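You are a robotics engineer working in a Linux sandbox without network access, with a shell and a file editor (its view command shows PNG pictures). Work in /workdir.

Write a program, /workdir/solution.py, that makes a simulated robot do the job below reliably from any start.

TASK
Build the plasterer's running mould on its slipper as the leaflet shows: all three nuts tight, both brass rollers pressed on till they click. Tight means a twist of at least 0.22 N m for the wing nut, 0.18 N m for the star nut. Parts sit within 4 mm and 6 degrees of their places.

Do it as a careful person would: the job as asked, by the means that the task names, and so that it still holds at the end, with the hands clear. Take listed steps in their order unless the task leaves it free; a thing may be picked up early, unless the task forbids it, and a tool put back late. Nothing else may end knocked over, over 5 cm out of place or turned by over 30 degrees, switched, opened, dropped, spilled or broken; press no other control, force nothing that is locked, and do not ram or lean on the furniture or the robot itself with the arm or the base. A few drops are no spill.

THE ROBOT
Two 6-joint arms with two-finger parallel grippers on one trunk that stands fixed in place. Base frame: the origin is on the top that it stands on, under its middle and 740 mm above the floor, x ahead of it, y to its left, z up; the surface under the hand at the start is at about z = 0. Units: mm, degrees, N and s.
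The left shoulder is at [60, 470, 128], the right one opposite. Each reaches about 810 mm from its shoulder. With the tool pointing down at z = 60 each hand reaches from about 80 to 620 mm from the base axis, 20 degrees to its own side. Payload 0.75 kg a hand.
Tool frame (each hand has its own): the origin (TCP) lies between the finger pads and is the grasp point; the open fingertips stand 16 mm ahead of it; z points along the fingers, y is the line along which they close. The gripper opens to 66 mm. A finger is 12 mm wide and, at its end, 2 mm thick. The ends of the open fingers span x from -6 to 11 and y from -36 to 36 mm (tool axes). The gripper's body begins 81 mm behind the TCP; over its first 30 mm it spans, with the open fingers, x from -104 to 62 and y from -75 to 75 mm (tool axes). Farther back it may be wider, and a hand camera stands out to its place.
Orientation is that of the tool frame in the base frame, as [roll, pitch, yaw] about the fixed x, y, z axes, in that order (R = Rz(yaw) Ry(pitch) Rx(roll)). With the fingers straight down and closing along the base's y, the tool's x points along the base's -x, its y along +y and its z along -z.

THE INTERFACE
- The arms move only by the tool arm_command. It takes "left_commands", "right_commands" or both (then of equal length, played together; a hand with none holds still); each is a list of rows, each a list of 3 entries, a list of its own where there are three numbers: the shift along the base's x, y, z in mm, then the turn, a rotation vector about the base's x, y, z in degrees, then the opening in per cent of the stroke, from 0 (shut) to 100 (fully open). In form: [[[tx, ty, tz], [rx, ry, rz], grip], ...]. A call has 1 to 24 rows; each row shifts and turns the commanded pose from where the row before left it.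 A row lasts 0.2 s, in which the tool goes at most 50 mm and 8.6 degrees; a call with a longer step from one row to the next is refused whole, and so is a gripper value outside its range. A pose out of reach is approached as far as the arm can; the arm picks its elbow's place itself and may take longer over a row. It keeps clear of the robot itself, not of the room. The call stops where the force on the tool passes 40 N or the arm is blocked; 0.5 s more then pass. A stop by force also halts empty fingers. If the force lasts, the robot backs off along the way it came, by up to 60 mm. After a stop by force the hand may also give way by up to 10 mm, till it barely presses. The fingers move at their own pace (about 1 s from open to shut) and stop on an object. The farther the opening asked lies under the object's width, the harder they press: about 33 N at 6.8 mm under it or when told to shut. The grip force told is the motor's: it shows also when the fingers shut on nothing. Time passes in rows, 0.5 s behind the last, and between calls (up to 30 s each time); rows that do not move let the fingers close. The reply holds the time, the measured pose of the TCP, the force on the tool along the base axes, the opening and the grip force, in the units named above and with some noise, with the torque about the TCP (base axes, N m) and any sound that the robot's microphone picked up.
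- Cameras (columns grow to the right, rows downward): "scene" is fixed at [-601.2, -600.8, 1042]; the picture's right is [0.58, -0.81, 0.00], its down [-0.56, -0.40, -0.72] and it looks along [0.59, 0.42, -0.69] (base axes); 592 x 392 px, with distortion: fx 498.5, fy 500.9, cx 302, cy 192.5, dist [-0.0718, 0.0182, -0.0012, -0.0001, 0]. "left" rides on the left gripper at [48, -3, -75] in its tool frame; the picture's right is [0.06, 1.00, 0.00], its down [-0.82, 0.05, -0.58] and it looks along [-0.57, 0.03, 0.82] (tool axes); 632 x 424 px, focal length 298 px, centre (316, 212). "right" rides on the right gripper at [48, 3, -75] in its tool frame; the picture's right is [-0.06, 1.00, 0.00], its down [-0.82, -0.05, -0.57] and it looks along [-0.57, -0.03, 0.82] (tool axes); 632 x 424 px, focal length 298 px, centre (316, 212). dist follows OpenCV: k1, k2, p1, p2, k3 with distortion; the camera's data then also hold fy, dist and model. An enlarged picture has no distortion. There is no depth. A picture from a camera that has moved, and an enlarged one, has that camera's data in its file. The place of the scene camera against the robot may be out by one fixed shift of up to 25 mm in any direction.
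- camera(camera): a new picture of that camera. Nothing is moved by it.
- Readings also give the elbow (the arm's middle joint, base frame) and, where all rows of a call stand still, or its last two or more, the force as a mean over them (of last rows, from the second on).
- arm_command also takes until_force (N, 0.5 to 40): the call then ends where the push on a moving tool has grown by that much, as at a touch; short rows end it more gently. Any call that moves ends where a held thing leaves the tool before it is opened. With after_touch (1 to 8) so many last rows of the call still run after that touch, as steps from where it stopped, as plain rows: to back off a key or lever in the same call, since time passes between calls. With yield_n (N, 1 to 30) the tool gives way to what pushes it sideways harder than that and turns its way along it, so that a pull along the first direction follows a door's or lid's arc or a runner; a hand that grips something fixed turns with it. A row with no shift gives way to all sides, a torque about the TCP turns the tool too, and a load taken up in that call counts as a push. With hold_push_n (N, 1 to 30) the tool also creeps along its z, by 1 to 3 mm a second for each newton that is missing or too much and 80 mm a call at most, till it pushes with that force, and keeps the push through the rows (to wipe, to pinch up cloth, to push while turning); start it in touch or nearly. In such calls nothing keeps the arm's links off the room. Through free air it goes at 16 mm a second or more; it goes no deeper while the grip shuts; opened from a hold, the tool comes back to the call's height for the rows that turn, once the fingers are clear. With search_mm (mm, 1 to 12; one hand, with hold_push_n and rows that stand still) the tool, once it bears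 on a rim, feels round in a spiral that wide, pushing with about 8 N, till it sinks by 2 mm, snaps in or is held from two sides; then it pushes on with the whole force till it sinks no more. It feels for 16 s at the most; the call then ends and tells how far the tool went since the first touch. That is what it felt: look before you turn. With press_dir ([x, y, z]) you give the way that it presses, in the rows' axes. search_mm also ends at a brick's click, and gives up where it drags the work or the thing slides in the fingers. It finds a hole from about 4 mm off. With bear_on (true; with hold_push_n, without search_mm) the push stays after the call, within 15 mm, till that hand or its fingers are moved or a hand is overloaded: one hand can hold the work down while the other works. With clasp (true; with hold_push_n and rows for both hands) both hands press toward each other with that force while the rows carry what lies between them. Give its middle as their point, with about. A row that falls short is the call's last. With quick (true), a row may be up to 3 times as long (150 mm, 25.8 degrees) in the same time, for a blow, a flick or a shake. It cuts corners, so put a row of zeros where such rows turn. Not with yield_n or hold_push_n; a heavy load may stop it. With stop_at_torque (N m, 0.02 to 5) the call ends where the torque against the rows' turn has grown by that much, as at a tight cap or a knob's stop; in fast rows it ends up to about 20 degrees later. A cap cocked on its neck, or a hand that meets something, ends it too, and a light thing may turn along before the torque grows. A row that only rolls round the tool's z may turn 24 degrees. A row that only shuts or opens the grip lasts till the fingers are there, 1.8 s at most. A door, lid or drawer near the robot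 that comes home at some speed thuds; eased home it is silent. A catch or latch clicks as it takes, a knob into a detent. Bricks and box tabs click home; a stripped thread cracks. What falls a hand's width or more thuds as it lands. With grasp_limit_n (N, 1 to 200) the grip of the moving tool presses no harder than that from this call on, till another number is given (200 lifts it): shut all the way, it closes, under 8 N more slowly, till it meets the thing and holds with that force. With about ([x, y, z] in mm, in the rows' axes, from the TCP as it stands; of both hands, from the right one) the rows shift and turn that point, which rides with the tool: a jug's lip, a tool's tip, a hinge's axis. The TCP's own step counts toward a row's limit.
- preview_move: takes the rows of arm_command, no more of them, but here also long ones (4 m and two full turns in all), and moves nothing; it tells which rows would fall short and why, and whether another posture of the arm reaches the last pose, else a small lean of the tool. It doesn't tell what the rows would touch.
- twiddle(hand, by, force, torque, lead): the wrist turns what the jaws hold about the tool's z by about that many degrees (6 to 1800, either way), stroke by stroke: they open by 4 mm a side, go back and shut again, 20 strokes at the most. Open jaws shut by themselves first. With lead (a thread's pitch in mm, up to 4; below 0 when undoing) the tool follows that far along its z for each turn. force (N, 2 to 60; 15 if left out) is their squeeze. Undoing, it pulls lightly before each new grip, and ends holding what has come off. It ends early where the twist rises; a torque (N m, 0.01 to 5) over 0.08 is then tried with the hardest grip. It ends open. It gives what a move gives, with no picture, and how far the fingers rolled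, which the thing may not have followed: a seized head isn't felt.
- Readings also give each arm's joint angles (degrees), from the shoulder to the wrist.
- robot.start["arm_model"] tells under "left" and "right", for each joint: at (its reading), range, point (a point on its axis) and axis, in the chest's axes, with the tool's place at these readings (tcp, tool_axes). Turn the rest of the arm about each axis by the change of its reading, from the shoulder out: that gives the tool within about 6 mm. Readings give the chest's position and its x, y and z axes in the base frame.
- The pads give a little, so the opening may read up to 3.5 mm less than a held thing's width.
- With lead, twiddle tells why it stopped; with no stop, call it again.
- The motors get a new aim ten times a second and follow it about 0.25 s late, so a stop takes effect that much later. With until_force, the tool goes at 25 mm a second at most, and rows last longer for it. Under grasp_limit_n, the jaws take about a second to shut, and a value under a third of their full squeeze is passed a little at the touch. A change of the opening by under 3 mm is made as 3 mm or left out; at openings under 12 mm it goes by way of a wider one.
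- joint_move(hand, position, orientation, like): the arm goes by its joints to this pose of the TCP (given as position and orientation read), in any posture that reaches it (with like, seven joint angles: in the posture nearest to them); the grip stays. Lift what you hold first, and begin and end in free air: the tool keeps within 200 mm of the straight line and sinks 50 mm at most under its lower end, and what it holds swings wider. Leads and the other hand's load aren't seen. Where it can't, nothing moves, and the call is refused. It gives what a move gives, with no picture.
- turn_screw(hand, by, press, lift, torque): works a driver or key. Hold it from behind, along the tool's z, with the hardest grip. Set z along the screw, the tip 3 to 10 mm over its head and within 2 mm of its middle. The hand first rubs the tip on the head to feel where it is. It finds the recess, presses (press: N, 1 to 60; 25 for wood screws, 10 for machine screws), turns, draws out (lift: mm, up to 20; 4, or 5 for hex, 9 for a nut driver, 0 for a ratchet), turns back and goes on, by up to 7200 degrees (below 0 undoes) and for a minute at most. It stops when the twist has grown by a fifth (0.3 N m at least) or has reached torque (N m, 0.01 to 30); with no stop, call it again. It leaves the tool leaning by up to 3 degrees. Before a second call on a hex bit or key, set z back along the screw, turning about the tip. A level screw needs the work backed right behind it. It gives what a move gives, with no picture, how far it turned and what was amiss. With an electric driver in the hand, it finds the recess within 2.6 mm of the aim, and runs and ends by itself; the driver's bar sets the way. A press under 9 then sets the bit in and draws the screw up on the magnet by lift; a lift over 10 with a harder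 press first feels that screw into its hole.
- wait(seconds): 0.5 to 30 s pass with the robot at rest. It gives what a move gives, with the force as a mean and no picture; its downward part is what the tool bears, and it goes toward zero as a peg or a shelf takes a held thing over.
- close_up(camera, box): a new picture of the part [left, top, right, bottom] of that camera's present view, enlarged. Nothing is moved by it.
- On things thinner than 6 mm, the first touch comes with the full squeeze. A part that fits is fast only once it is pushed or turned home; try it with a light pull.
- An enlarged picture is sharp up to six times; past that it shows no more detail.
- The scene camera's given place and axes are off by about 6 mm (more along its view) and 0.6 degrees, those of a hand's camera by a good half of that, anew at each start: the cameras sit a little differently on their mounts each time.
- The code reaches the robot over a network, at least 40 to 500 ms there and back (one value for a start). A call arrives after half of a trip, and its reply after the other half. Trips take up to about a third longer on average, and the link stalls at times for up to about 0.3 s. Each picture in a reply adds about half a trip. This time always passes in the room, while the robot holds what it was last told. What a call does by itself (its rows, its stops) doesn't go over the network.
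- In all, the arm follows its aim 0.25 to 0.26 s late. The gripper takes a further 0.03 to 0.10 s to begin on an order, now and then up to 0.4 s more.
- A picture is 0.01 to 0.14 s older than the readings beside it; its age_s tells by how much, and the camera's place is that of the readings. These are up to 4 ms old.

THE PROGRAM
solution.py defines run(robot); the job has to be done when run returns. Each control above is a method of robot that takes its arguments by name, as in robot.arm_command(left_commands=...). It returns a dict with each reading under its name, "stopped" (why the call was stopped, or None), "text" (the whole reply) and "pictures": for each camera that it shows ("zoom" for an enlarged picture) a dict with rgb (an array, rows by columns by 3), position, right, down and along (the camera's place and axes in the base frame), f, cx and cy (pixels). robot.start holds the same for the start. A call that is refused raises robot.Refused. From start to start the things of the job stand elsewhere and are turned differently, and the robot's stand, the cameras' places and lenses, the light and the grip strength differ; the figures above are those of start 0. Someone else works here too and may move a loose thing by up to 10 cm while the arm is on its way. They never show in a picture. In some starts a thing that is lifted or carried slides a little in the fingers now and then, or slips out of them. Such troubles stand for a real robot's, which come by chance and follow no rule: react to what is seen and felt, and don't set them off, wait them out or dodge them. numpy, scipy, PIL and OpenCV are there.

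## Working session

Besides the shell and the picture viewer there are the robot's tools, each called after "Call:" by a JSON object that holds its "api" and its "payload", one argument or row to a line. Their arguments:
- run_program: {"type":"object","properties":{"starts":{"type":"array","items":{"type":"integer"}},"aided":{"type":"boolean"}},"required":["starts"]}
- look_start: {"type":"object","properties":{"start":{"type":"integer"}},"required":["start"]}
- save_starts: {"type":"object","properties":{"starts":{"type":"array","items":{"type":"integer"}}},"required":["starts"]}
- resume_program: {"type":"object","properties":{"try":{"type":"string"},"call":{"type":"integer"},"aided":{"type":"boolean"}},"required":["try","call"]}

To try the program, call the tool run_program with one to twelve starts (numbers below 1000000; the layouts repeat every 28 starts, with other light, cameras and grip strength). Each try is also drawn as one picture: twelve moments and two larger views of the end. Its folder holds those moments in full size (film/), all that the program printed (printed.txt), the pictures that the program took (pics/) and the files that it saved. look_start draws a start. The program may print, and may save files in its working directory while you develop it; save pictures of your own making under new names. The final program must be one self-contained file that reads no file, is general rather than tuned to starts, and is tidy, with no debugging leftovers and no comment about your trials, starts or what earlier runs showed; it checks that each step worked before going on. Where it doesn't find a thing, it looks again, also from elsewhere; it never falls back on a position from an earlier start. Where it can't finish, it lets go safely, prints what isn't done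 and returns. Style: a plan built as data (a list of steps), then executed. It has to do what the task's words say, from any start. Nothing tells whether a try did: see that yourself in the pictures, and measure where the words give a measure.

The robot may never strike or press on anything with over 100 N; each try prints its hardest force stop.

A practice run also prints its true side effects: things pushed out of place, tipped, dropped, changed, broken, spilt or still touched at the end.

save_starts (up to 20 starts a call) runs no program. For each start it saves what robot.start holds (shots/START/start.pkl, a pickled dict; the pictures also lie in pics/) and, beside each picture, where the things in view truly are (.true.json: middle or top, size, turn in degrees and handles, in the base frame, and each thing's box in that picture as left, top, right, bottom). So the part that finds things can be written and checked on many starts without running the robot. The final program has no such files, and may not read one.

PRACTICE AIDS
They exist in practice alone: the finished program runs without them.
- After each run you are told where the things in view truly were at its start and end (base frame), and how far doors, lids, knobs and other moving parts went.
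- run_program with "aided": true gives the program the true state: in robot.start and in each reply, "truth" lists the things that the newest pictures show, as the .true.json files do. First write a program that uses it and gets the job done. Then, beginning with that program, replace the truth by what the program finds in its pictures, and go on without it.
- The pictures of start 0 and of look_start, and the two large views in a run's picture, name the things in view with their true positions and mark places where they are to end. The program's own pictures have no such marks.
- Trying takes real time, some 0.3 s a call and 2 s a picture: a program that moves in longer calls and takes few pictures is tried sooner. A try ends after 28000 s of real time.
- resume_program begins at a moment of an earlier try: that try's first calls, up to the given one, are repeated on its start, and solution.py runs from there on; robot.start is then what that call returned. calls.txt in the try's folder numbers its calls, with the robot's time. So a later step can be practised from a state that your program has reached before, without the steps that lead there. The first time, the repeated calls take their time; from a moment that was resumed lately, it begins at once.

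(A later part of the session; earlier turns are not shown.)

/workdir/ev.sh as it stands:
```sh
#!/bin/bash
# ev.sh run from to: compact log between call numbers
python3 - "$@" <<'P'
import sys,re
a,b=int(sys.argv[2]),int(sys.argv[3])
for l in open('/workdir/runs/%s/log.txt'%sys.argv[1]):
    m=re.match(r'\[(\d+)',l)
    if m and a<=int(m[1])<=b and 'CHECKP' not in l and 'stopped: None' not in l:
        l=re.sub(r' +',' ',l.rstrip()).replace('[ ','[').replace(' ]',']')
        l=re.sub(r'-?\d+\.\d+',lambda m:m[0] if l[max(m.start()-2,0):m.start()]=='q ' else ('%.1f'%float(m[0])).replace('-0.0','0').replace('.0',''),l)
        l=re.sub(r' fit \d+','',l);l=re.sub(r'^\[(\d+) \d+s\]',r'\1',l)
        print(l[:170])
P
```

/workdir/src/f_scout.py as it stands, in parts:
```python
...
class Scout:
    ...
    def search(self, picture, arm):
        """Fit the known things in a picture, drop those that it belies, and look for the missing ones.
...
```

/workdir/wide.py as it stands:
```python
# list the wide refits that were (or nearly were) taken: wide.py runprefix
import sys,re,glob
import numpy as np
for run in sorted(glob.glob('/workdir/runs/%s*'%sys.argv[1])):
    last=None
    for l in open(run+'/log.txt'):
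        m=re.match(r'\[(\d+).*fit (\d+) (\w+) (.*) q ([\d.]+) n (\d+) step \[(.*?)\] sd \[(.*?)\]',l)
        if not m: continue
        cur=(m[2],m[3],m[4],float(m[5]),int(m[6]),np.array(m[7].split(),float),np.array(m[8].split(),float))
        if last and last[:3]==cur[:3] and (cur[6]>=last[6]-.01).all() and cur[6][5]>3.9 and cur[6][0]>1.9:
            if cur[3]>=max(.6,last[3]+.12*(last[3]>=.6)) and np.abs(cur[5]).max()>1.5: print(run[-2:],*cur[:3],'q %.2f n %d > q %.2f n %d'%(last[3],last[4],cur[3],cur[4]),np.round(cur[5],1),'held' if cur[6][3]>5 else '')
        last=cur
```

```bash
cd /workdir && grep -h -E "(shift|move) .*washer|(shift|move) .*(roller|star)" runs/031*/log.txt | sed -E 's/ +/ /g' | awk '{print}' | python3 -c "
import sys,re
import numpy as np
from scipy.spatial.transform import Rotation
for l in sys.stdin:
    m=re.search(r'\] (.*?) (\[.*\] )?cost (\S+) \[(.*)\] (\S+)',l);v=np.array(m[4].split(),float);R=Rotation.from_rotvec(v[3:],degrees=True).as_matrix()
    r=np.degrees(np.arcsin(R[2,1]))
    if abs(r)>1 or float(m[3])>7: print(l.split()[0],m[1],'cost %.1f'%float(m[3]),'tilt %.0f roll %.0f'%(np.degrees(np.arccos(-R[2,2])),r),'open',m[5][:4])
"; grep -h "in hand washer" runs/031*/log.txt | sed -E 's/ +/ /g'; python3 wide.py 031 | cut -c1-170 | head -60
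```

```text
[1057 move star nut cost 6.8 tilt 23 roll -22 open 51.9
[220 413s] in hand washer True 20.3 [-1.07 -0.05 -1.42 -0.79 0.49 -0.61]
[255 456s] in hand washer True 20.3 [ 0.36 0.02 0.49 -0.06 0.4 -0.24]
[284 500s] in hand washer True 21.6 [ 0.31 -0.3 1.02 -0.63 1.14 -0.24]
[216 318s] in hand washer True 21.7 [-0.78 -0.03 -0.38 -0.11 -0.21 0.14]
[247 353s] in hand washer True 20.5 [-0.36 -0.06 0.3 -0.38 2.07 -0.16]
[275 392s] in hand washer True 20.5 [ 0.08 -0.1 0.64 0.49 0.03 0.23]
[189 303s] in hand washer True 20.2 [-0.7 0.03 -1.61 0.02 1.07 -0.62]
[247 379s] in hand washer True 20.2 [-1.35 -0.42 -0.72 -0.81 2.52 0.32]
[276 418s] in hand washer True 20.4 [-0.33 0.04 0.87 0.65 0.16 -0.39]
[268 415s] in hand washer True 20.3 [ 0.03 -0.01 -0.82 0.16 -0.48 -0.34]
[319 494s] in hand washer True 20.3 [ 0.91 0.01 -1.05 0.13 -0.29 -0.25]
[348 538s] in hand washer True 21.0 [ 0.15 -0.14 -1.92 -0.07 -1.03 0.03]
[384 534s] in hand washer True 20.3 [-0.16 -0.07 -1.21 -0.2 1.84 -0.38]
[461 658s] in hand washer True 21.1 [-0.03 0.17 -0.9 0.57 2.55 0.41]
[492 697s] in hand washer True 20.3 [-0.86 -0.11 0.36 -0.52 -1.76 -0.06]
[194 303s] in hand washer True 21.6 [-0.24 -0.01 0.6 -0.2 3.59 0.11]
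[253 359s] in hand washer True 21.8 [-0.1 -0.82 -0.79 -1.35 -0.19 1.4 ]
[284 399s] in hand washer True 20.4 [ 0.87 -0.34 -0.39 -0.82 -0.21 0.23]
[197 366s] in hand washer True 21.8 [ 0.34 -0.01 1.19 -0.31 1.18 -0.32]
[263 490s] in hand washer True 20.4 [-0.68 -0.03 0.85 0.1 2.62 -0.14]
[325 596s] in hand washer True 21.6 [-0.42 -0.03 -1.09 -0.06 4.03 0.21]
[354 643s] in hand washer True 20.4 [-0.31 0.01 -0.96 0.07 0.43 -0.31]
56 224 right washer q 0.73 n 131 > q 0.85 n 91 [  0.5   0.6   1.7  10.8 -10.2  -0.3] held
56 238 right washer q 0.63 n 51 > q 0.98 n 52 [-2.3  1.   3.  -0.1 -0.1  0.4] 
56 488 right slipper q 0.65 n 183 > q 0.88 n 99 [-1.8  0.2  0.4 -0.1 -0.   0.1] 
57 74 right brace q 0.69 n 59 > q 0.81 n 52 [ -1.   -1.4   7.8 -11.2   1.7  -0.2] held
57 75 right brace q 0.68 n 59 > q 0.80 n 52 [ -1.   -0.9   7.3 -10.7   1.8   0. ] held
57 88 right brace q 0.49 n 94 > q 0.89 n 65 [-0.8 -6.9 -2.8  0.2  0.2 -0.6] held
57 278 left slipper q 0.29 n 77 > q 0.75 n 106 [ 0.1  1.4 -0.6 -0.1 -0.2 -3.7] 
57 278 left washer q 0.76 n 43 > q 0.93 n 45 [-0.  -0.6 -0.  -5.   0.5  0.2] held
57 312 right wing nut q 0.71 n 121 > q 0.91 n 109 [-0.5 -0.1  1.  -0.7  1.7 -1.5] held
57 486 right slipper q 0.65 n 174 > q 0.79 n 180 [ 1.5 -0.   0.   0.   0.1  0.3] 
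58 279 left slipper q 0.22 n 152 > q 0.85 n 185 [ 0.4  2.6 -0.6  0.2 -0.  -3.6] 
59 66 right brace q 0.67 n 60 > q 0.84 n 50 [ -1.   -0.3   6.6 -10.    1.8   0.3] held
60 261 left stock q 0.76 n 237 > q 1.00 n 240 [-5.2  0.5  1.7  0.2  1.8  0.1] held
60 495 left slipper q 0.27 n 116 > q 0.91 n 152 [ 1.   2.7 -0.2  0.3  0.  -4.4] 
60 778 right wing nut q 0.70 n 167 > q 0.89 n 175 [ 0.6  0.3  1.1  1.4 -2.  -1.8] held
60 807 left wing nut q 0.66 n 168 > q 0.95 n 201 [ 0.1  2.2  1.7  5.9 -0.2 -1.6] held
60 810 left wing nut q 0.21 n 117 > q 0.89 n 112 [ 0.3  1.4 -0.   1.2 -1.1 -8.6] held
60 825 left wing nut q 0.76 n 156 > q 0.94 n 144 [ 0.1 -0.3 -1.1  8.6 -1.3  0.1] held
61 220 right washer q 0.55 n 85 > q 0.90 n 87 [ -0.4  -0.1  -0.6  -9.8 -14.6  -1.4] held
61 287 left slipper q 0.29 n 100 > q 0.75 n 137 [-0.4  1.9  0.2  0.2  0.1 -3.7] 
61 613 left slipper q 0.70 n 201 > q 0.84 n 201 [-2.   0.4 -0.2  0.1 -0.5 -1.1] 
63 198 right brace q 0.37 n 69 > q 0.94 n 68 [-1.2  0.8 -7.4  1.2  1.  -0.4] held
63 357 left slipper q 0.21 n 87 > q 0.85 n 114 [ 1.6  2.4 -0.3  0.3  0.  -4.1] 
63 611 left wing nut q 0.41 n 135 > q 0.77 n 128 [ 0.6  1.6  1.1  9.8 -3.6 -4.2] held
63 619 left wing nut q 0.35 n 139 > q 0.95 n 109 [  0.4   0.7   0.5   1.4  -0.9 -15.1] held
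```

```bash
cd /workdir && ./ev.sh 031_start59 286 318 | cut -c1-150; cat t24.py; python3 t24.py 031_start59 290 302
```

```text
287 drag [34.8 -340.5 10.5] [34.8 -316.5 10.5] [39.8 -307.8 10.5] 13.8 4.9
291 right tray q 0.98 n 165 step [0.3 -0.1 -0.7 -0.2 -0.2 -0.1] sd [1 1. 0.9 0.2 0.2 0.2]
291 right washer q 0.95 n 60 step [0.6 0.8 1 1.7 2.1 0.8] sd [0.7 0.9 2.5 2.1 2.4 1.5]
292 right washer q 0.94 n 125 step [0.6 0.6 2. -1.1 -0.9 -0.6] sd [0.5 0.9 2.2 1.2 1.3 1.1]
295 right washer q 0.85 n 69 step [0.5 0.6 1.2 0.3 -0.2 0.2] sd [0.8 0.9 1.9 0.8 0.9 0.9]
298 arm_command {} stopped: stopped in row 3 (right hand): the force on the tool passed its limit at 43 N (the readings are from after the stop); the 
302 right tray q 1.00 n 232 step [0.3 0.2 0 0 -0.1 0] sd [0.7 0.6 0.6 0.2 0.2 0.2]
302 right washer q 1.00 n 57 step [-0.6 0.9 -0.1 0 0 0] sd [2.6 2.4 1.6 0.2 0.2 2]
303 right washer q 1.00 n 112 step [-0.7 -0.4 -0.8 -0. 0 0] sd [1.4 0.8 1.6 0.2 0.2 1.7]
305 shift right washer [255. -12.9 146.5] cost 4.6 [1.4 0.2 17.9 173.4 15.2 -36.9] 35.7
309 right tray q 1.00 n 193 step [0.2 0.1 -0.2 0. 0 0] sd [0.6 0.5 0.6 0.2 0.2 0.2]
309 right washer q 1.00 n 57 step [0.2 0.1 0.1 0 0 0] sd [1.4 0.4 1.7 0.2 0.2 1.4]
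310 right washer q 0.99 n 114 step [-0.6 -0.1 -0.8 -0. 0. 0.1] sd [1.4 0.3 1.7 0.2 0.2 1.3]
313 right washer q 0.98 n 107 step [-0.4 -0.1 -0.2 0 0. 0.] sd [1.4 0.4 1.4 0.2 0.2 1.1]
315 off [-0.5 0.7 1 -0.2 -0. -0.2] False
318 right washer q 0.98 n 35 step [-0.4 -0.1 0 -0.2 -0.1 -0.1] sd [1.8 0.7 1.8 1.7 3 1.9]
# moves between calls: t24.py run a b
exec(open('off.py').read())
np.set_printoptions(precision=1)
run=sys.argv[1];mv=pickle.load(open(f'runs/{run}/moves.pkl','rb'))
for m in mv:
    if int(sys.argv[2])<=m['call']<=int(sys.argv[3]):
        sh=np.array([60,470*(1 if m['side']=='left' else -1),128.]);T=forward(sh,m['q'])[0];W=forward(sh,m['path'][-1])[0]
        print(m['call'],m['side'][0],'at',T[:3,3],'miss',T[:3,3]-W[:3,3],'q',m['q'],'dq',m['q']-m['path'][-1],'F',m['force'],'' if m['free'] else 'nf',(m['stopped'] or '')[:30])
293 r at [  37.8 -342.6   51. ] miss [ 0.6 -0.3  0.5] q [  68.1   -9.3  147.6   20.7   75.  -156.5] dq [ 0.  -0.  -0.1 -0.3  0.2  0.2] F [0.2, 1.3, 2.0]  
294 r at [  37.5 -342.2   34.2] miss [0.7 0.3 0.4] q [  68.1   -5.4  148.6   21.3   70.7 -158.5] dq [ 0.   0.3 -0.3 -0.2  0.3  0.3] F [-0.1, 0.3, 1.9]  
296 r at [  36.9 -341.7   32.3] miss [-0.   0.8  0.2] q [  67.8   -5.5  149.    21.9   69.9 -159.4] dq [-0.2  0.2 -0.1  0.2  0.1 -0.4] F [1.1, 2.4, -0.6]  
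297 r at [  37.6 -340.6   30.2] miss [0.8 1.5 1.7] q [  68.5   -5.1  148.8   21.4   69.2 -158.1] dq [-0.6 -0.4 -0.1  0.3  0.3 -0.5] F [2.0, -3.0, 9.6] nf 
298 r at [  38.2 -339.9   29.6] miss [ 1.5 -3.8  6.4] q [  68.4   -3.7  148.1   21.3   69.8 -158.1] dq [-1.3 -1.1 -0.  -0.4  2.2 -0.2] F [2.1, 1.1, 6.0] nf stopped in row 3 (right hand):
299 r at [  37.1 -316.    24.3] miss [0.5 1.9 1.3] q [  71.5   -0.5  144.6   22.4   67.9 -156.5] dq [ 0.2 -0.5 -0.2 -0.1 -0.   0.1] F [-0.1, -2.1, 0.9] nf 
300 r at [  41.  -307.8   24.3] miss [-0.6  1.5  1.3] q [  71.3    0.9  142.8   22.2   68.4 -156.5] dq [ 0.4 -0.6 -0.1 -0.  -0.1  0.1] F [-1.0, -3.2, 1.2] nf 
301 r at [  41.3 -306.7   55. ] miss [-0.2  0.7  1.1] q [  71.3   -5.4  141.1   21.3   75.  -153.7] dq [ 0.  -0.6  0.1  0.1 -0.2 -0.4] F [0.0, 0.7, -2.9]  
```

```bash
cd /workdir && ./ev.sh 031_start56 128 175 | grep -v -E "spot" | cut -c1-150 | head -50; ./ev.sh 031_start56 884 1035 | grep -v -E "spot|^[0-9]+ (left|right) (sl|st|te|br|wa|wi|tr|le)" | cut -c1-150 | head -60
```

```text
132 right tray q 0.77 n 194 step [-0.2 0.6 0.1 0 0 -0.1] sd [1.1 1.1 1.2 0.2 0.2 0.2]
132 right brace q 0.00 n 173 step [0. -0. 0. -0. 0. 0.] sd [0.3 0.5 1. 0.2 0.2 0.2]
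132 right brace q 0.00 n 172 step [0.2 -0.1 -0. 0. 0. -0.1] sd [3 3 1 0.3 0.3 4.]
132 TROUBLE the brace isn't where it was
132 LOST brace [155.4 -270.2 0 0 0 23.2]
138 right slipper q 0.96 n 164 step [-0.8 -0.5 0.8 0 0 -0.1] sd [1.9 1.7 1.4 0.2 0.2 0.3]
138 right tray q 0.96 n 171 step [0.8 -0.8 -2 0 -0.1 0.1] sd [0.9 0.8 1.4 0.2 0.2 0.2]
138 right leaflet q 1.00 n 113 step [0.2 0.2 0.4 -0.1 -0.1 0.1] sd [0.6 0.6 1 0.1 0.1 0.1]
138 right stock q 0.91 n 65 step [-0.3 0.3 -0.4 0 0 0.1] sd [0.5 0.6 1.2 0.2 0.2 0.5]
138 right washer q 1.00 n 15 step [0 0.5 -0.3 0 0 -0.6] sd [2.2 3. 7 0.1 0.1 2.9]
138 right wing nut q 0.72 n 40 step [-0.5 -0.1 0.7 0 -0.1 0] sd [0.9 0.4 3.9 0.1 0.1 0.2]
138 right wing nut q 0.83 n 30 step [0.1 -0.5 1.2 0. 0 -0.1] sd [0.2 1.7 3.9 0.1 0.1 0.3]
138 FOUND brace [383.6 -304 -0. -0. -0. -43.3]
138 move brace cost 2.5 [0. 23.5 65 -119.8 119.8 14.7] 29.8
142 right brace q 0.89 n 182 step [-0.3 -0.7 -0.3 0 0 -0.1] sd [1.2 1.3 1.1 0.2 0.2 0.5]
145 right brace q 0.91 n 182 step [-0.1 0 -0.1 0 0 0] sd [0.4 0.7 0.8 0.2 0.1 0.2]
149 off [0.1 -0.6 0.4 -0.1 0.1 0.2] False
152 right brace q 0.98 n 177 step [0.7 1.6 2.5 0 -0.7 0.2] sd [1.9 3.1 1.8 3. 1.5 2]
152 in hand brace True 15.1 [2 -0.1 1.3 -0.6 -0.1 0.3]
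156 right slipper q 0.93 n 130 step [0.3 -0.1 0.5 0 0 0.1] sd [1 1 0.9 0.2 0.2 0.2]
156 right stock q 0.83 n 71 step [-0.1 -0.4 0.7 -0.1 -0.1 0.1] sd [0.3 1 0.7 0.2 0.2 0.4]
156 right brace q 0.92 n 100 step [-0.1 -0.4 0.5 -0.5 0.1 0] sd [0.2 0.5 0.7 0.6 0.1 0.2]
157 right slipper q 0.91 n 131 step [0 -0.1 -0.1 0 0 0] sd [0.2 0.5 0.4 0.2 0.2 0.1]
157 right stock q 0.93 n 60 step [-0.1 -0.1 0.3 0 0 0] sd [0.2 0.5 0.6 0.2 0.2 0.3]
157 right brace q 0.94 n 99 step [-0.1 -0.2 0.2 -0.2 0.1 0] sd [0.2 0.4 0.6 0.4 0.1 0.2]
159 right brace q 0.90 n 127 step [-0.1 -0.1 0.1 -0.1 0.1 0] sd [0.1 0.3 0.6 0.3 0.1 0.1]
159 right slipper q 0.99 n 95 step [0.1 0 -0.1 0 0 0] sd [0.3 0.5 0.5 0.2 0.2 0.1]
159 right stock q 0.97 n 95 step [-0.2 0.1 0 -0. -0.1 -0.1] sd [0.3 0.5 0.6 0.2 0.2 0.2]
160 aligned [0.1 -0.2 33.9 0 0 0.1]
161 lower [0.5 -0.2 26.6 0.1 -0.1 -0.1]
162 lower [0 -0.3 22.2 0 0 -0.2]
163 lower [0 0 16.3 0 0.1 -0.2]
164 lower [-0.7 0. 10 0.1 0.1 -0.1]
165 lower [-0.6 -0.3 2.6 0.2 0.1 0]
166 lower [-0.4 0.6 0.4 0.3 0. 0.1]
169 right slipper q 0.70 n 135 step [0.1 -0.1 0 0 -0. 0] sd [0.8 0.9 0.7 0.2 0.2 0.3]
169 right brace q 0.84 n 45 step [-0.5 -0.7 1.3 0.1 -0. -0.1] sd [0.5 0.7 1.7 0.5 0.5 1.5]
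169 seated brace [-0.3 -0.2 0.9 0.1 0 0.]
169 STEP 5 fit brace left real 768
169 move brace cost 2.6 [0. 24.9 64.8 -123.7 123.7 7.6] 29.8
174 left slipper q 0.95 n 104 step [-0.4 -0.4 0.7 -0. 0 -0.] sd [1.2 1.2 1 0.2 0.2 0.3]
174 left stock q 0.92 n 112 step [0 -1.4 0 0.2 0.1 0.2] sd [0.3 0.6 0.7 0.2 0.2 0.3]
174 left brace q 0.93 n 48 step [-0.2 0.2 -0.5 0 -0.1 -0.1] sd [0.2 0.4 0.8 0.2 0.2 0.2]
887 left roller q 0.00 n 150 step [0 0 0. 0. -0. 0.] sd [0.8 0.8 2.4 0.2 0.2 3.3]
887 left roller q 0.00 n 150 step [0.9 1.2 0 -0. 0. 0] sd [3.1 3.1 2.4 0.4 0.4 5.2]
888 left roller q 0.00 n 240 step [-0. 0 -0. 0. -0. 0] sd [0.8 0.8 2.4 0.2 0.2 3.3]
888 left roller q 0.00 n 240 step [1.5 0.3 0.1 -0. 0. 0.] sd [3.1 3.1 2.4 0.4 0.4 5.2]
888 TROUBLE the roller isn't where it was
888 LOST roller [38.1 147.3 0 -0. 0. -124.7]
895 left roller q 0.81 n 47 step [-0.1 0.1 -2.4 0 0 0] sd [1.5 0.4 6.4 0.2 0.2 0.5]
898 left roller q 0.70 n 33 step [-0.1 0.1 -1 0 0 0] sd [2.9 0.5 6.2 0.2 0.2 0.5]
901 left roller q 0.62 n 32 step [-0.1 -0.1 -0.1 -0. 0. 0.] sd [2.6 2.5 6.2 0.2 0.2 0.5]
904 left roller q 0.69 n 49 step [-0.3 -0.1 -0.8 0 -0. 0] sd [1.6 1.9 6.2 0.2 0.2 0.5]
907 left roller q 0.77 n 52 step [0 -0.1 -0.1 0 0. -0.] sd [2 2.4 6.2 0.2 0.2 0.5]
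910 left roller q 0.65 n 43 step [-0.4 -0.3 -0.8 0 -0. 0] sd [1.7 2 6.2 0.2 0.2 0.5]
913 left roller q 0.73 n 30 step [-1.6 0 -3.9 0 0 0] sd [3 0.3 6.4 0.2 0.2 0.5]
916 left roller q 0.65 n 34 step [-0.6 -0.7 -3.3 -0. -0. 0] sd [0.9 1.8 6.4 0.2 0.2 0.5]
919 left roller q 0.56 n 39 step [-0.5 -0.8 -1.2 0. 0. 0] sd [1.8 3.4 6.2 0.2 0.2 0.5]
922 left roller q 0.62 n 50 step [0.2 -0.1 -0.2 -0. -0. 0] sd [0.2 2.4 6.2 0.2 0.2 0.5]
926 left roller q 0.68 n 53 step [-0.2 0 -1 -0. 0 0] sd [1.1 0.7 6.6 0.2 0.2 0.5]
931 left roller q 0.55 n 33 step [-0.2 -1.2 -2. -0. 0 -0.] sd [0.7 3.6 6.3 0.2 0.2 0.5]
934 left roller q 0.78 n 41 step [-0.6 0 -2 -0. 0. 0] sd [1.5 0.2 6.1 0.2 0.2 0.5]
937 left roller q 0.78 n 37 step [-0.1 -0.4 -0.4 0 -0. -0.] sd [2.9 3.4 6.5 0.2 0.2 0.5]
958 right roller q 0.50 n 24 step [-2.9 3.1 -4.4 0 0 0.] sd [4.2 4.6 6.2 0.2 0.2 0.5]
964 right roller q 0.67 n 27 step [-0.1 1 -1.3 -0. 0 0] sd [1.4 4.5 6.3 0.2 0.2 0.5]
972 left roller q 0.56 n 34 step [-1 -1.5 -6.2 -0. -0. 0.] sd [0.9 1.7 6.2 0.2 0.2 0.5]
979 left roller q 0.58 n 26 step [-3.6 -1.9 -6.8 0 0 0] sd [3.6 1.9 6.4 0.2 0.2 0.5]
982 left roller q 0.39 n 28 step [-0.5 -1.4 -2.2 -0. 0 0.] sd [1.5 4 6.4 0.2 0.2 0.5]
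985 left roller q 0.56 n 34 step [0 -0.6 -2.3 0 0. 0] sd [0.4 1.9 6.6 0.2 0.2 0.5]
986 TROUBLE the roller can't be found
989 left roller q 0.58 n 38 step [-0.4 -1.1 -2.5 -0. 0 0.] sd [0.7 2.6 6.1 0.2 0.2 0.5]
997 right roller q 0.86 n 42 step [-0.9 1.2 -2.2 0. 0. 0] sd [2.8 3.2 6.5 0.2 0.2 0.5]
1014 left roller q 0.69 n 35 step [-0.4 -0.6 -0.8 0 -0. 0.] sd [3 4.1 6.6 0.2 0.2 0.5]
1017 left roller q 0.76 n 37 step [-0.5 -0.6 -0.6 0 0 0] sd [3 4.2 6.3 0.2 0.2 0.5]
1020 left roller q 0.76 n 42 step [-0.4 -1 -1.1 -0. 0. 0.] sd [2.1 4.9 5.8 0.2 0.2 0.5]
1020 FOUND roller [-13.8 121.8 -0. -0. -0. -86.9]
1020 shift left roller [235.5 -4.2 145.7] cost 5.9 [-1.1 6.2 20 86.3 102.9 -42.1] 37
1024 left roller q 0.90 n 126 step [-1.5 -1.1 2.4 -0.1 0.1 -5.4] sd [1.1 1.9 1.2 0.2 0.2 13.9]
1025 left roller q 0.80 n 240 step [-0.3 0.8 0.5 -0.1 0 2.2] sd [0.5 1.8 1. 0.2 0.2 3.7]
1025 left roller q 0.78 n 240 step [-0.3 0.8 0.5 -0.2 -0.1 3.4] sd [3 3.5 1 0.4 0.4 5.5]
1028 left roller q 0.78 n 199 step [-0.4 -0.2 0.4 0 0 0.4] sd [0.5 1.7 0.7 0.2 0.2 2.1]
1030 off [0.4 0 -0.2 0 0.1 0.1] False
1033 left roller q 0.70 n 74 step [-0.4 0.7 -0.1 -2.2 0.7 0.3] sd [0.8 2.1 1.3 3 1.9 1.7]
1033 left roller q 0.73 n 73 step [-0.4 0.7 0 -2.4 0.8 0.4] sd [2.2 2.9 2.4 6.7 6.3 6.2]
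1034 left roller q 0.76 n 136 step [0.3 -0.5 -0.3 0.6 -0.3 0.2] sd [0.4 1.9 0.7 0.9 0.6 1.6]
1034 left roller q 0.83 n 134 step [0.4 -0.4 -0.5 1.6 -0.7 2.5] sd [2 2.7 2.1 6.1 6 6.2]
1034 in hand roller True 22.9 [-1.2 -0.1 0.4 -0.1 1.4 0.8]
```

```bash
cd /workdir && ls && wc -l src/*.py && cat mk.sh && cat src/a_geom.py src/b_shapes.py
```

```text
__pycache__
an1.py
an2.pkl
an2.py
an3.pkl
an3.py
an4.py
batch.py
bound.pkl
col0.pkl
col1.pkl
d1.txt
d2.txt
dev.py
dev2.py
devhooks.py
dry.py
em.pkl
em0.py
em1.py
ev.sh
exp1.py
exp2.py
exp3.py
exp4.py
exp5.py
exp6.py
exp7.py
fit.pkl
fr.py
held.py
ins.py
lay.py
lg.sh
lib0.py
lib1.py
m.png
m1.png
m2.png
m3.png
mk.sh
mont.py
o0.txt
o1.txt
o2.txt
off.py
old
ov.py
p1.txt
p2.txt
p4.txt
p9.txt
par.pkl
pics
plot.py
prep.py
probe1.py
reg.py
runs
self.pkl
sf.py
sf2.py
shapefit.py
shots
solution.py
src
start0
sv.py
t1.py
t10.py
t11.py
t12.py
t13.py
t14.py
t15.py
t16.py
t17.py
t18.py
t19.py
t2.py
t20.py
t21.py
t22.py
t23.py
t24.py
t25.py
t26.py
t27.py
t28.py
t29.py
t3.py
t30.py
t31.py
t32.py
t33.py
t34.py
t4.py
t5.py
t6.py
t7.py
t8.py
t9.py
v
wide.py
   141 src/a_geom.py
   204 src/b_shapes.py
   224 src/c_sight.py
    90 src/d_belief.py
   217 src/e_arm.py
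   228 src/f_cell.py
   296 src/f_scout.py
   348 src/g_hands.py
   350 src/j_job.py
  2098 total
#!/bin/bash
# mk.sh [extra files]: build solution.py from the parts
cd /workdir; cat src/*.py "$@" > solution.py; python3 -m py_compile solution.py && python3 -m pyflakes solution.py 2>/dev/null | head
from collections import namedtuple
from itertools import groupby
from operator import itemgetter

import cv2
import numpy as np
from scipy.linalg import block_diag
from scipy.spatial.transform import Rotation

X, Y, Z = np.eye(3)
first = itemgetter(0)


# ---------------------------------------------------------------- geometry

def turn(vector):
    """Rotation matrix of a rotation vector in degrees."""
    return cv2.Rodrigues(np.radians(np.array(vector, float)))[0]


def turn_of(matrix):
    """Rotation vector in degrees of a rotation matrix."""
    return Rotation.from_matrix(matrix).as_rotvec(degrees=True)


def pose(place=(0, 0, 0), axes=None):
    T = np.eye(4)
    T[:3, 3] = place
    if axes is not None:
        T[:3, :3] = axes
    return T


def flat(x, y, z=0.0, heading=0.0):
    """An upright pose."""
    return pose((x, y, z), turn(Z * heading))


def inv(T):
    return pose(-T[:3, :3].T @ T[:3, 3], T[:3, :3].T)


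def at(T, points):
    return np.asarray(points, float) @ T[:3, :3].T + T[:3, 3]


def moved(T, shift):
    return pose(T[:3, 3] + shift, T[:3, :3])


def nudge(step):
    """The pose of six numbers: a shift in mm and a turn in degrees."""
    return pose(step[:3], turn(step[3:]))


def step_of(T):
    return np.r_[T[:3, 3], turn_of(T[:3, :3])]


def blend(A, B, share):
    return pose(A[:3, 3] + share * (B[:3, 3] - A[:3, 3]),
                turn(share * turn_of(B[:3, :3] @ A[:3, :3].T)) @ A[:3, :3])


def norm(v):
    return float(np.linalg.norm(v))


def unit(v):
    return v / np.maximum(np.linalg.norm(v, axis=-1, keepdims=True), 1e-9)


def wrap(angle, period=360.0):
    return (angle + period / 2) % period - period / 2


def bearing(v):
    return float(np.degrees(np.arctan2(v[1], v[0])))


def heading_of(T):
    return bearing(T[:3, 1]) - 90


def tilt_of(T):
    return float(np.degrees(np.arccos(np.clip(abs(T[2, 2]), 0, 1))))


def downward(heading, lean=0.0, roll=0.0):
    """Tool axes with the fingers down and the camera looking along the heading.
    A positive lean swings the fingertips back, towards the camera's side."""
    return turn(Z * heading) @ turn(X * roll) @ turn(Y * (lean + 180))


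def twists(T):
    """Base-frame twists (about the origin, in radians) of the six small steps of a frame."""
    R = T[:3, :3]
    G = np.zeros((6, 6))
    G[:3, :3] = R
    G[3:, 3:] = np.radians(R)
    G[:3, 3:] = np.cross(T[:3, 3], G[3:, 3:].T).T
    return G


# ---------------------------------------------------------------- the arms' kinematics

UPPER_ARM = np.array([60.0, 0.0, 300.0])
FOREARM, HAND_LENGTH = 300.0, 199.7
JOINT_LOW = np.array([-76.4, -98.0, 20.0, -170.0, 8.0, -171.0])
JOINT_HIGH = np.array([76.4, 66.0, 174.0, 170.0, 123.0, 171.0])


def forward(shoulder, q):
    """The tool's pose, and each joint's point and axis."""
    R1 = turn(Z * q[0])
    elbow = shoulder + R1 @ turn(Y * q[1]) @ UPPER_ARM
    R3 = R1 @ turn(Y * (q[1] + q[2] - 90))
    wrist = elbow + R3[:, 0] * FOREARM
    R5 = R3 @ turn(X * q[3]) @ turn(Y * q[4])
    T = pose(wrist + R5[:, 0] * HAND_LENGTH, R5 @ turn(X * q[5]) @ turn(Y * 90))
    points = np.array([shoulder, shoulder, elbow, wrist, wrist, wrist])
    axes = np.array([Z, R1[:, 1], R1[:, 1], R3[:, 0], R5[:, 1], R5[:, 0]])
    return T, points, axes


def inverse(shoulder, T):
    """The joint angles of a tool pose; out of reach, the arm is stretched towards it."""
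    w = T[:3, 3] - T[:3, 2] * HAND_LENGTH - shoulder
    swing, far, upper = bearing(w), norm(w), norm(UPPER_ARM)
    inner = np.degrees(np.arccos(np.clip((upper ** 2 + far ** 2 - FOREARM ** 2) / (2 * upper * far), -1, 1)))
    bend = np.degrees(np.arccos(np.clip((far ** 2 - upper ** 2 - FOREARM ** 2) / (2 * upper * FOREARM), -1, 1)))
    crank = bearing(UPPER_ARM[[2, 0]])
    lift, elbow = bearing((w[2], norm(w[:2]))) - inner - crank, bend + crank
    M = (turn(Z * swing) @ turn(Y * (lift + elbow - 90))).T @ T[:3, :3] @ turn(Y * -90)
    pitch = np.degrees(np.arccos(np.clip(M[0, 0], -1, 1)))
    return np.array([swing, lift, elbow, bearing((-M[2, 0], M[1, 0])), pitch, bearing((M[0, 2], M[0, 1]))])


def joint_room(q):
    """Degrees left to the nearest joint limit."""
    return float(min((q - JOINT_LOW).min(), (JOINT_HIGH - q).min()))


# ---------------------------------------------------------------- the things' shapes

BENCH, WOOD, PALE, STEEL, ZINC, GREEN, BRASS, BLACK, HOLE, ROBOT, PAPER, GLINT = range(12)
BLUNT, SHARP, LIDS = range(3)


class Solid:
    """A convex solid between two rings of corners. It shows no edges, all, or only those of its lids."""

    def __init__(self, low, high, stuff, sharp=SHARP):
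        low, high = np.array(low, float), np.array(high, float)
        n = len(low)
        self.corners = np.vstack([low, high])
        self.stuff, self.sharp = stuff, sharp
        self.middle = self.corners.mean(0)
        self.low, self.high = self.corners.min(0), self.corners.max(0)
        self.radius = np.linalg.norm(self.corners - self.middle, axis=1).max()
        low2, high2 = np.roll(low, -1, 0), np.roll(high, -1, 0)
        normals = unit(np.vstack([np.cross(low, low2).sum(0), np.cross(high, high2).sum(0),
                                  np.cross(high2 - low, high - low2)]))
        spots = np.vstack([low.mean(0), high.mean(0), (low + low2 + high + high2) / 4])
        self.normals = normals * np.sign(((spots - self.middle) * normals).sum(1))[:, None]
        self.offsets = (self.normals * spots).sum(1)
        i = np.arange(n)
        j = (i + 1) % n
        self.ends = np.vstack([np.c_[i, j], np.c_[i + n, j + n], np.c_[j, j + n]])
        self.faces = np.vstack([np.c_[0 * i, i + 2], np.c_[0 * i + 1, i + 2], np.c_[i + 2, j + 2]])
        self.creased = (self.normals[self.faces[:, 0]] * self.normals[self.faces[:, 1]]).sum(1) < 0.6

    def hit(self, eye, rays):
        """How far along each ray it is met (inf where missed), and on which face."""
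        towards = rays @ self.normals.T
        towards[np.abs(towards) < 1e-9] = 1e-9
        t = (self.offsets - self.normals @ eye) / towards
        entering = np.where(towards < 0, t, -np.inf)
        face, near = entering.argmax(1), entering.max(1)
        met = (near < np.where(towards > 0, t, np.inf).min(1)) & (near > 0)
        return np.where(met, near, np.inf), face


def prism(outline, axis, low, high, stuff, sharp=SHARP):
    return Solid(np.insert(np.array(outline, float), axis, low, 1),
                 np.insert(np.array(outline, float), axis, high, 1), stuff, sharp)


def box(xs, ys, zs, stuff, sharp=SHARP):
    return prism([(xs[0], ys[0]), (xs[1], ys[0]), (xs[1], ys[1]), (xs[0], ys[1])], 2, *zs, stuff, sharp)


def post(x, y, zs, radius, stuff, top_radius=None, sides=20, sharp=SHARP):
    a = np.arange(sides) * 2 * np.pi / sides
    ring = np.c_[np.cos(a), np.sin(a), 0 * a] * (1 + 3.3 / sides ** 2)
    return Solid(ring * radius + (x, y, zs[0]), ring * (top_radius or radius) + (x, y, zs[1]), stuff, sharp)


def disc(x, y, z, radius, stuff=HOLE):
    """A patch on a face: a dark hole, or bare metal that glints."""
    return post(x, y, (z - 0.02, z + 0.02), radius, stuff, sharp=LIDS)


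def pin(x, y, zs, radius, stuff, chamfer=1.3):
    neck = zs[1] - chamfer
    return [post(x, y, (zs[0], neck), radius, stuff, sharp=BLUNT),
            post(x, y, (neck, zs[1]), radius, stuff, radius - chamfer, sharp=BLUNT),
            disc(x, y, zs[1], radius - chamfer, GLINT if stuff == STEEL else stuff)]


def profile(levels, back, ys, stuff):
    """A plate with a straight back edge; levels are (z, x) points up its moulded front edge."""
    return [prism([(x0, z0), (back, z0), (back, z1), (x1, z1)], 1, *ys, stuff)
            for (z0, x0), (z1, x1) in zip(levels, levels[1:]) if z1 > z0]


def slipper_shape(L=140, W=58, H=22, mx=25.4, my=9.4, mc=0, sx=42, sy=107, sr=4, sh=53, dy=43.8, dr=4, dh=38, px=-50,
                  py=115, pr=4, ph=34.5):
    solids = [box((-W, W), (-L, L), (0, H), WOOD), box((mc - mx, mc + mx), (-my, my), (H - 0.02, H + 0.02), HOLE, LIDS)]
    for s in (1, -1):
        solids += pin(sx, s * sy, (H, sh), sr, STEEL, 0.95) + pin(sx, s * dy, (H, dh), dr, PALE)
        solids += pin(px, s * py, (H, ph), pr, STEEL)
    return solids


def stock_shape(L=55, T=9, H=124.5, sx=12, sr=3.0, sh=140, tx=25, td=18, a=17.2, b=-36, c=27.5, d=82.3, e=102.3):
    levels = [(0, -L), (a, -L), (a, b), (c, b), (29, -26), (36, -14), (48, -5), (61, -1), (d, 0), (d, -14),
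              (93, -17), (101, -27), (e, -37), (e, -L), (H, -L)]
    return (profile(levels, L, (-T, T), WOOD) + [box((-tx, tx), (-T, T), (2 - td, 0), WOOD), box((2 - tx, tx - 2), (2 - T, T - 2), (-td, 2 - td), WOOD, BLUNT)]
            + pin(sx, 0, (H, sh), sr, STEEL, 0.9))


def template_shape(f=-55, k=26, y0=-12, y1=-9.5, z0=0, H=126, tb=-30, th=149, fx=-4, fy=9, hx=12, hr=4, d=79.7, e=99.5,
                   ft=2.5):
    levels = [(z0, f), (16, f), (16, -40), (26, -40), (28, -28), (34, -17), (46, -8), (60, -4), (d, -3), (d, -17),
              (91, -21), (98, -29), (e, -39), (e, f), (H, f)]
    return (profile(levels, k, (y0, y1), ZINC) + [box((f, tb), (y0, y1), (H, th), ZINC),
            box((fx, k), (y1, fy), (H - ft, H), ZINC), disc(hx, 0, H, hr)])


def brace_shape(L=56, W=14, F=11.6, T=7.9, H=95, U=42.5, a=-15.6, b=3.6, c=68, d=94.9, h1=22.1, h2=-41.1, hr=4.5):
    return [box((-W, W), (-L, L), (0, F), WOOD), box((-T, T), (U, L), (F, H), WOOD),
            prism([(a, F), (b, F), (U, c), (U, d)], 0, -T, T, WOOD), disc(0, h1, F, hr), disc(0, h2, F, hr)]


def washer_shape(r=11.25, h=5, hr=5.0):
    return [post(0, 0, (0, h), r, STEEL, sides=24, sharp=LIDS), disc(0, 0, h, hr, GLINT), disc(0, 0, 0, hr, GLINT)]


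def wing_shape(r=7.8, rb=7.6, h=10.9, hr=4.2, t=1.85, w=20.7, top=22.4, a=12.4, b=18.9, c=18.3, d=13.5, e=21.4, f=0.8, g=11.3, w2=20.5):
    outline = np.array([(6.5, f), (w2, d), (w, c), (b, top), (a, e), (6.5, g)])
    return [post(0, 0, (0, h), rb, STEEL, r, sides=24), disc(0, 0, h, hr, GLINT)] + [
        prism(outline * (s, 1), 0, -t, t, STEEL) for s in (1, -1)]


def star_shape(r=7.5, h=17.4, top=27.5, c=11.25, l=5.75, core=14.35):
    lobes = [post(c * np.cos(a), c * np.sin(a), (h, top), l, BLACK, sides=14) for a in np.radians(np.arange(0, 360, 60))]
    return lobes + [post(0, 0, (0, h), r, BLACK), post(0, 0, (h, top), core, BLACK)]


def roller_shape(r=12, h=15.8, top=17.8, tr=8):
    return [post(0, 0, (0, h), r, BRASS, sides=28), post(0, 0, (h, top), r, BRASS, tr, sides=28)]


def tray_shape(W=60, L=75, H=8, px=-28, py=40, pr=7.5, ph=18, qr=3, qh=24):
    solids = [box((-W, W), (-L, L), (0, H), GREEN)]
    for s in (1, -1):
        solids += [post(px, s * py, (H, ph), pr, GREEN, sharp=BLUNT)] + pin(px, s * py, (ph, qh), qr, STEEL)
    return solids


def socket_shape():
    """The block that the stock stands in, in the stock's frame."""
    return [box((-60, 60), (-30, 30), (-22, 0), GREEN)]


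def hanger_shape():
    """The stand that the template hangs on, in the template's frame."""
    return [box((-30, 50), (-30, 30), (-14, -6), GREEN), box((-60, 32.6), (-22, -6), (-14, -1.5), GREEN),
            box((-4, 26), (-9, 9), (-6, 123.5), GREEN)] + pin(12, 0, (123.5, 133), 2.7, STEEL)


def leaflet_shape():
    return [prism([(-96, 0), (-93, 0), (60, 263), (57, 265)], 1, -210, 210, PAPER),
            prism([(-93, 0), (96, 0), (60, 263)], 1, -205, 205, PAPER, BLUNT)]


def trunk_shape():
    solids = [post(0, 0, (0, 80), 48, ROBOT, sides=12, sharp=BLUNT), post(-8, 0, (80, 700), 28, ROBOT, sides=8, sharp=BLUNT)]
    for y in (470, -470):
        solids += [post(60, y, (0, 14), 104, ROBOT, sides=8, sharp=BLUNT),
                   post(60, y, (14, 150), 58, ROBOT, sides=12, sharp=BLUNT),
                   box((-125, 0), (y - 45, y + 45), (0, 75), ROBOT, BLUNT)]
    return solids


def finger_shape(opening):
    """Both fingers in the tool's frame."""
    solids = []
    for side in (1, -1):
        rings = [[(x, side * (opening / 2 + y), z) for x, y in ((x0, y0), (x1, y0), (x1, y1), (x0, y1))]
                 for x0, x1, y0, y1, z in ((-1.84, 8.15, 0, 1.37, 15.5), (-20.2, 18.35, 5.1, 23.5, -35),
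                                           (-24, 27, 4, 27, -43), (-28, 30, 4, 28, -58), (-22, 22, 4, 24, -78))]
        solids += [Solid(a, b, ROBOT, BLUNT if k else SHARP) for k, (a, b) in enumerate(zip(rings, rings[1:]))]
    return solids


HAND = [box((-30, 30), (-75, 75), (-104, -78), ROBOT, BLUNT), box((28, 63), (-18, 18), (-100, -66), ROBOT, BLUNT),
        prism([(-30, -112), (-72, -92), (-104, -104), (-98, -142), (-30, -140)], 1, -24, 24, ROBOT, BLUNT),
        box((-30, 30), (-30, 30), (-225, -104), ROBOT, BLUNT)]
LINK = [box((-25, 320), (-27, 27), (-27, 27), ROBOT, BLUNT)]


def skin(solids, spacing):
    """Points all over the surfaces of some solids."""
    def divide(a, b):
        return np.linspace(a, b, int(np.linalg.norm(b - a, axis=-1).max() / spacing) + 2)

    points = []
    for solid in solids:
        rings = solid.corners.reshape(2, -1, 3)
        rims = np.concatenate([divide(rings[:, k - 1], rings[:, k])[1:] for k in range(rings.shape[1])])
        middles = rings.mean(1)
        points += [divide(rims[:, 0], rims[:, 1])] + [divide(rims[:, k], 0 * rims[:, k] + middles[k]) for k in (0, 1)]
    points = np.vstack([p.reshape(-1, 3) for p in points])
    return points[np.unique(np.floor(points / (0.5 * spacing)), axis=0, return_index=True)[1]]


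def gaps(points, bodies, within):
    """Each point's distance from the nearest of some (solids, pose) bodies, as far as it is within that much."""
    gap = np.full(len(points), float(within))
    for solids, T in bodies:
        local = (points - T[:3, 3]) @ T[:3, :3]
        low, high = np.array([solid.low for solid in solids]), np.array([solid.high for solid in solids])
        close = np.flatnonzero(((local > low.min(0) - within) & (local < high.max(0) + within)).all(1))
        if not len(close):
            continue
        local = local[close]
        for k in np.flatnonzero(((local.max(0) > low - within) & (local.min(0) < high + within)).all(1)):
            boxed = np.sqrt((np.maximum(np.maximum(low[k] - local, local - high[k]), 0) ** 2).sum(1))
            near = np.flatnonzero(boxed < within)
            if len(near) and solids[k].stuff not in (HOLE, GLINT):
                planes = (local[near] @ solids[k].normals.T - solids[k].offsets).max(1)
                gap[close[near]] = np.minimum(gap[close[near]], np.where(planes > 0, np.maximum(planes, boxed[near]), planes))
    return gap
```

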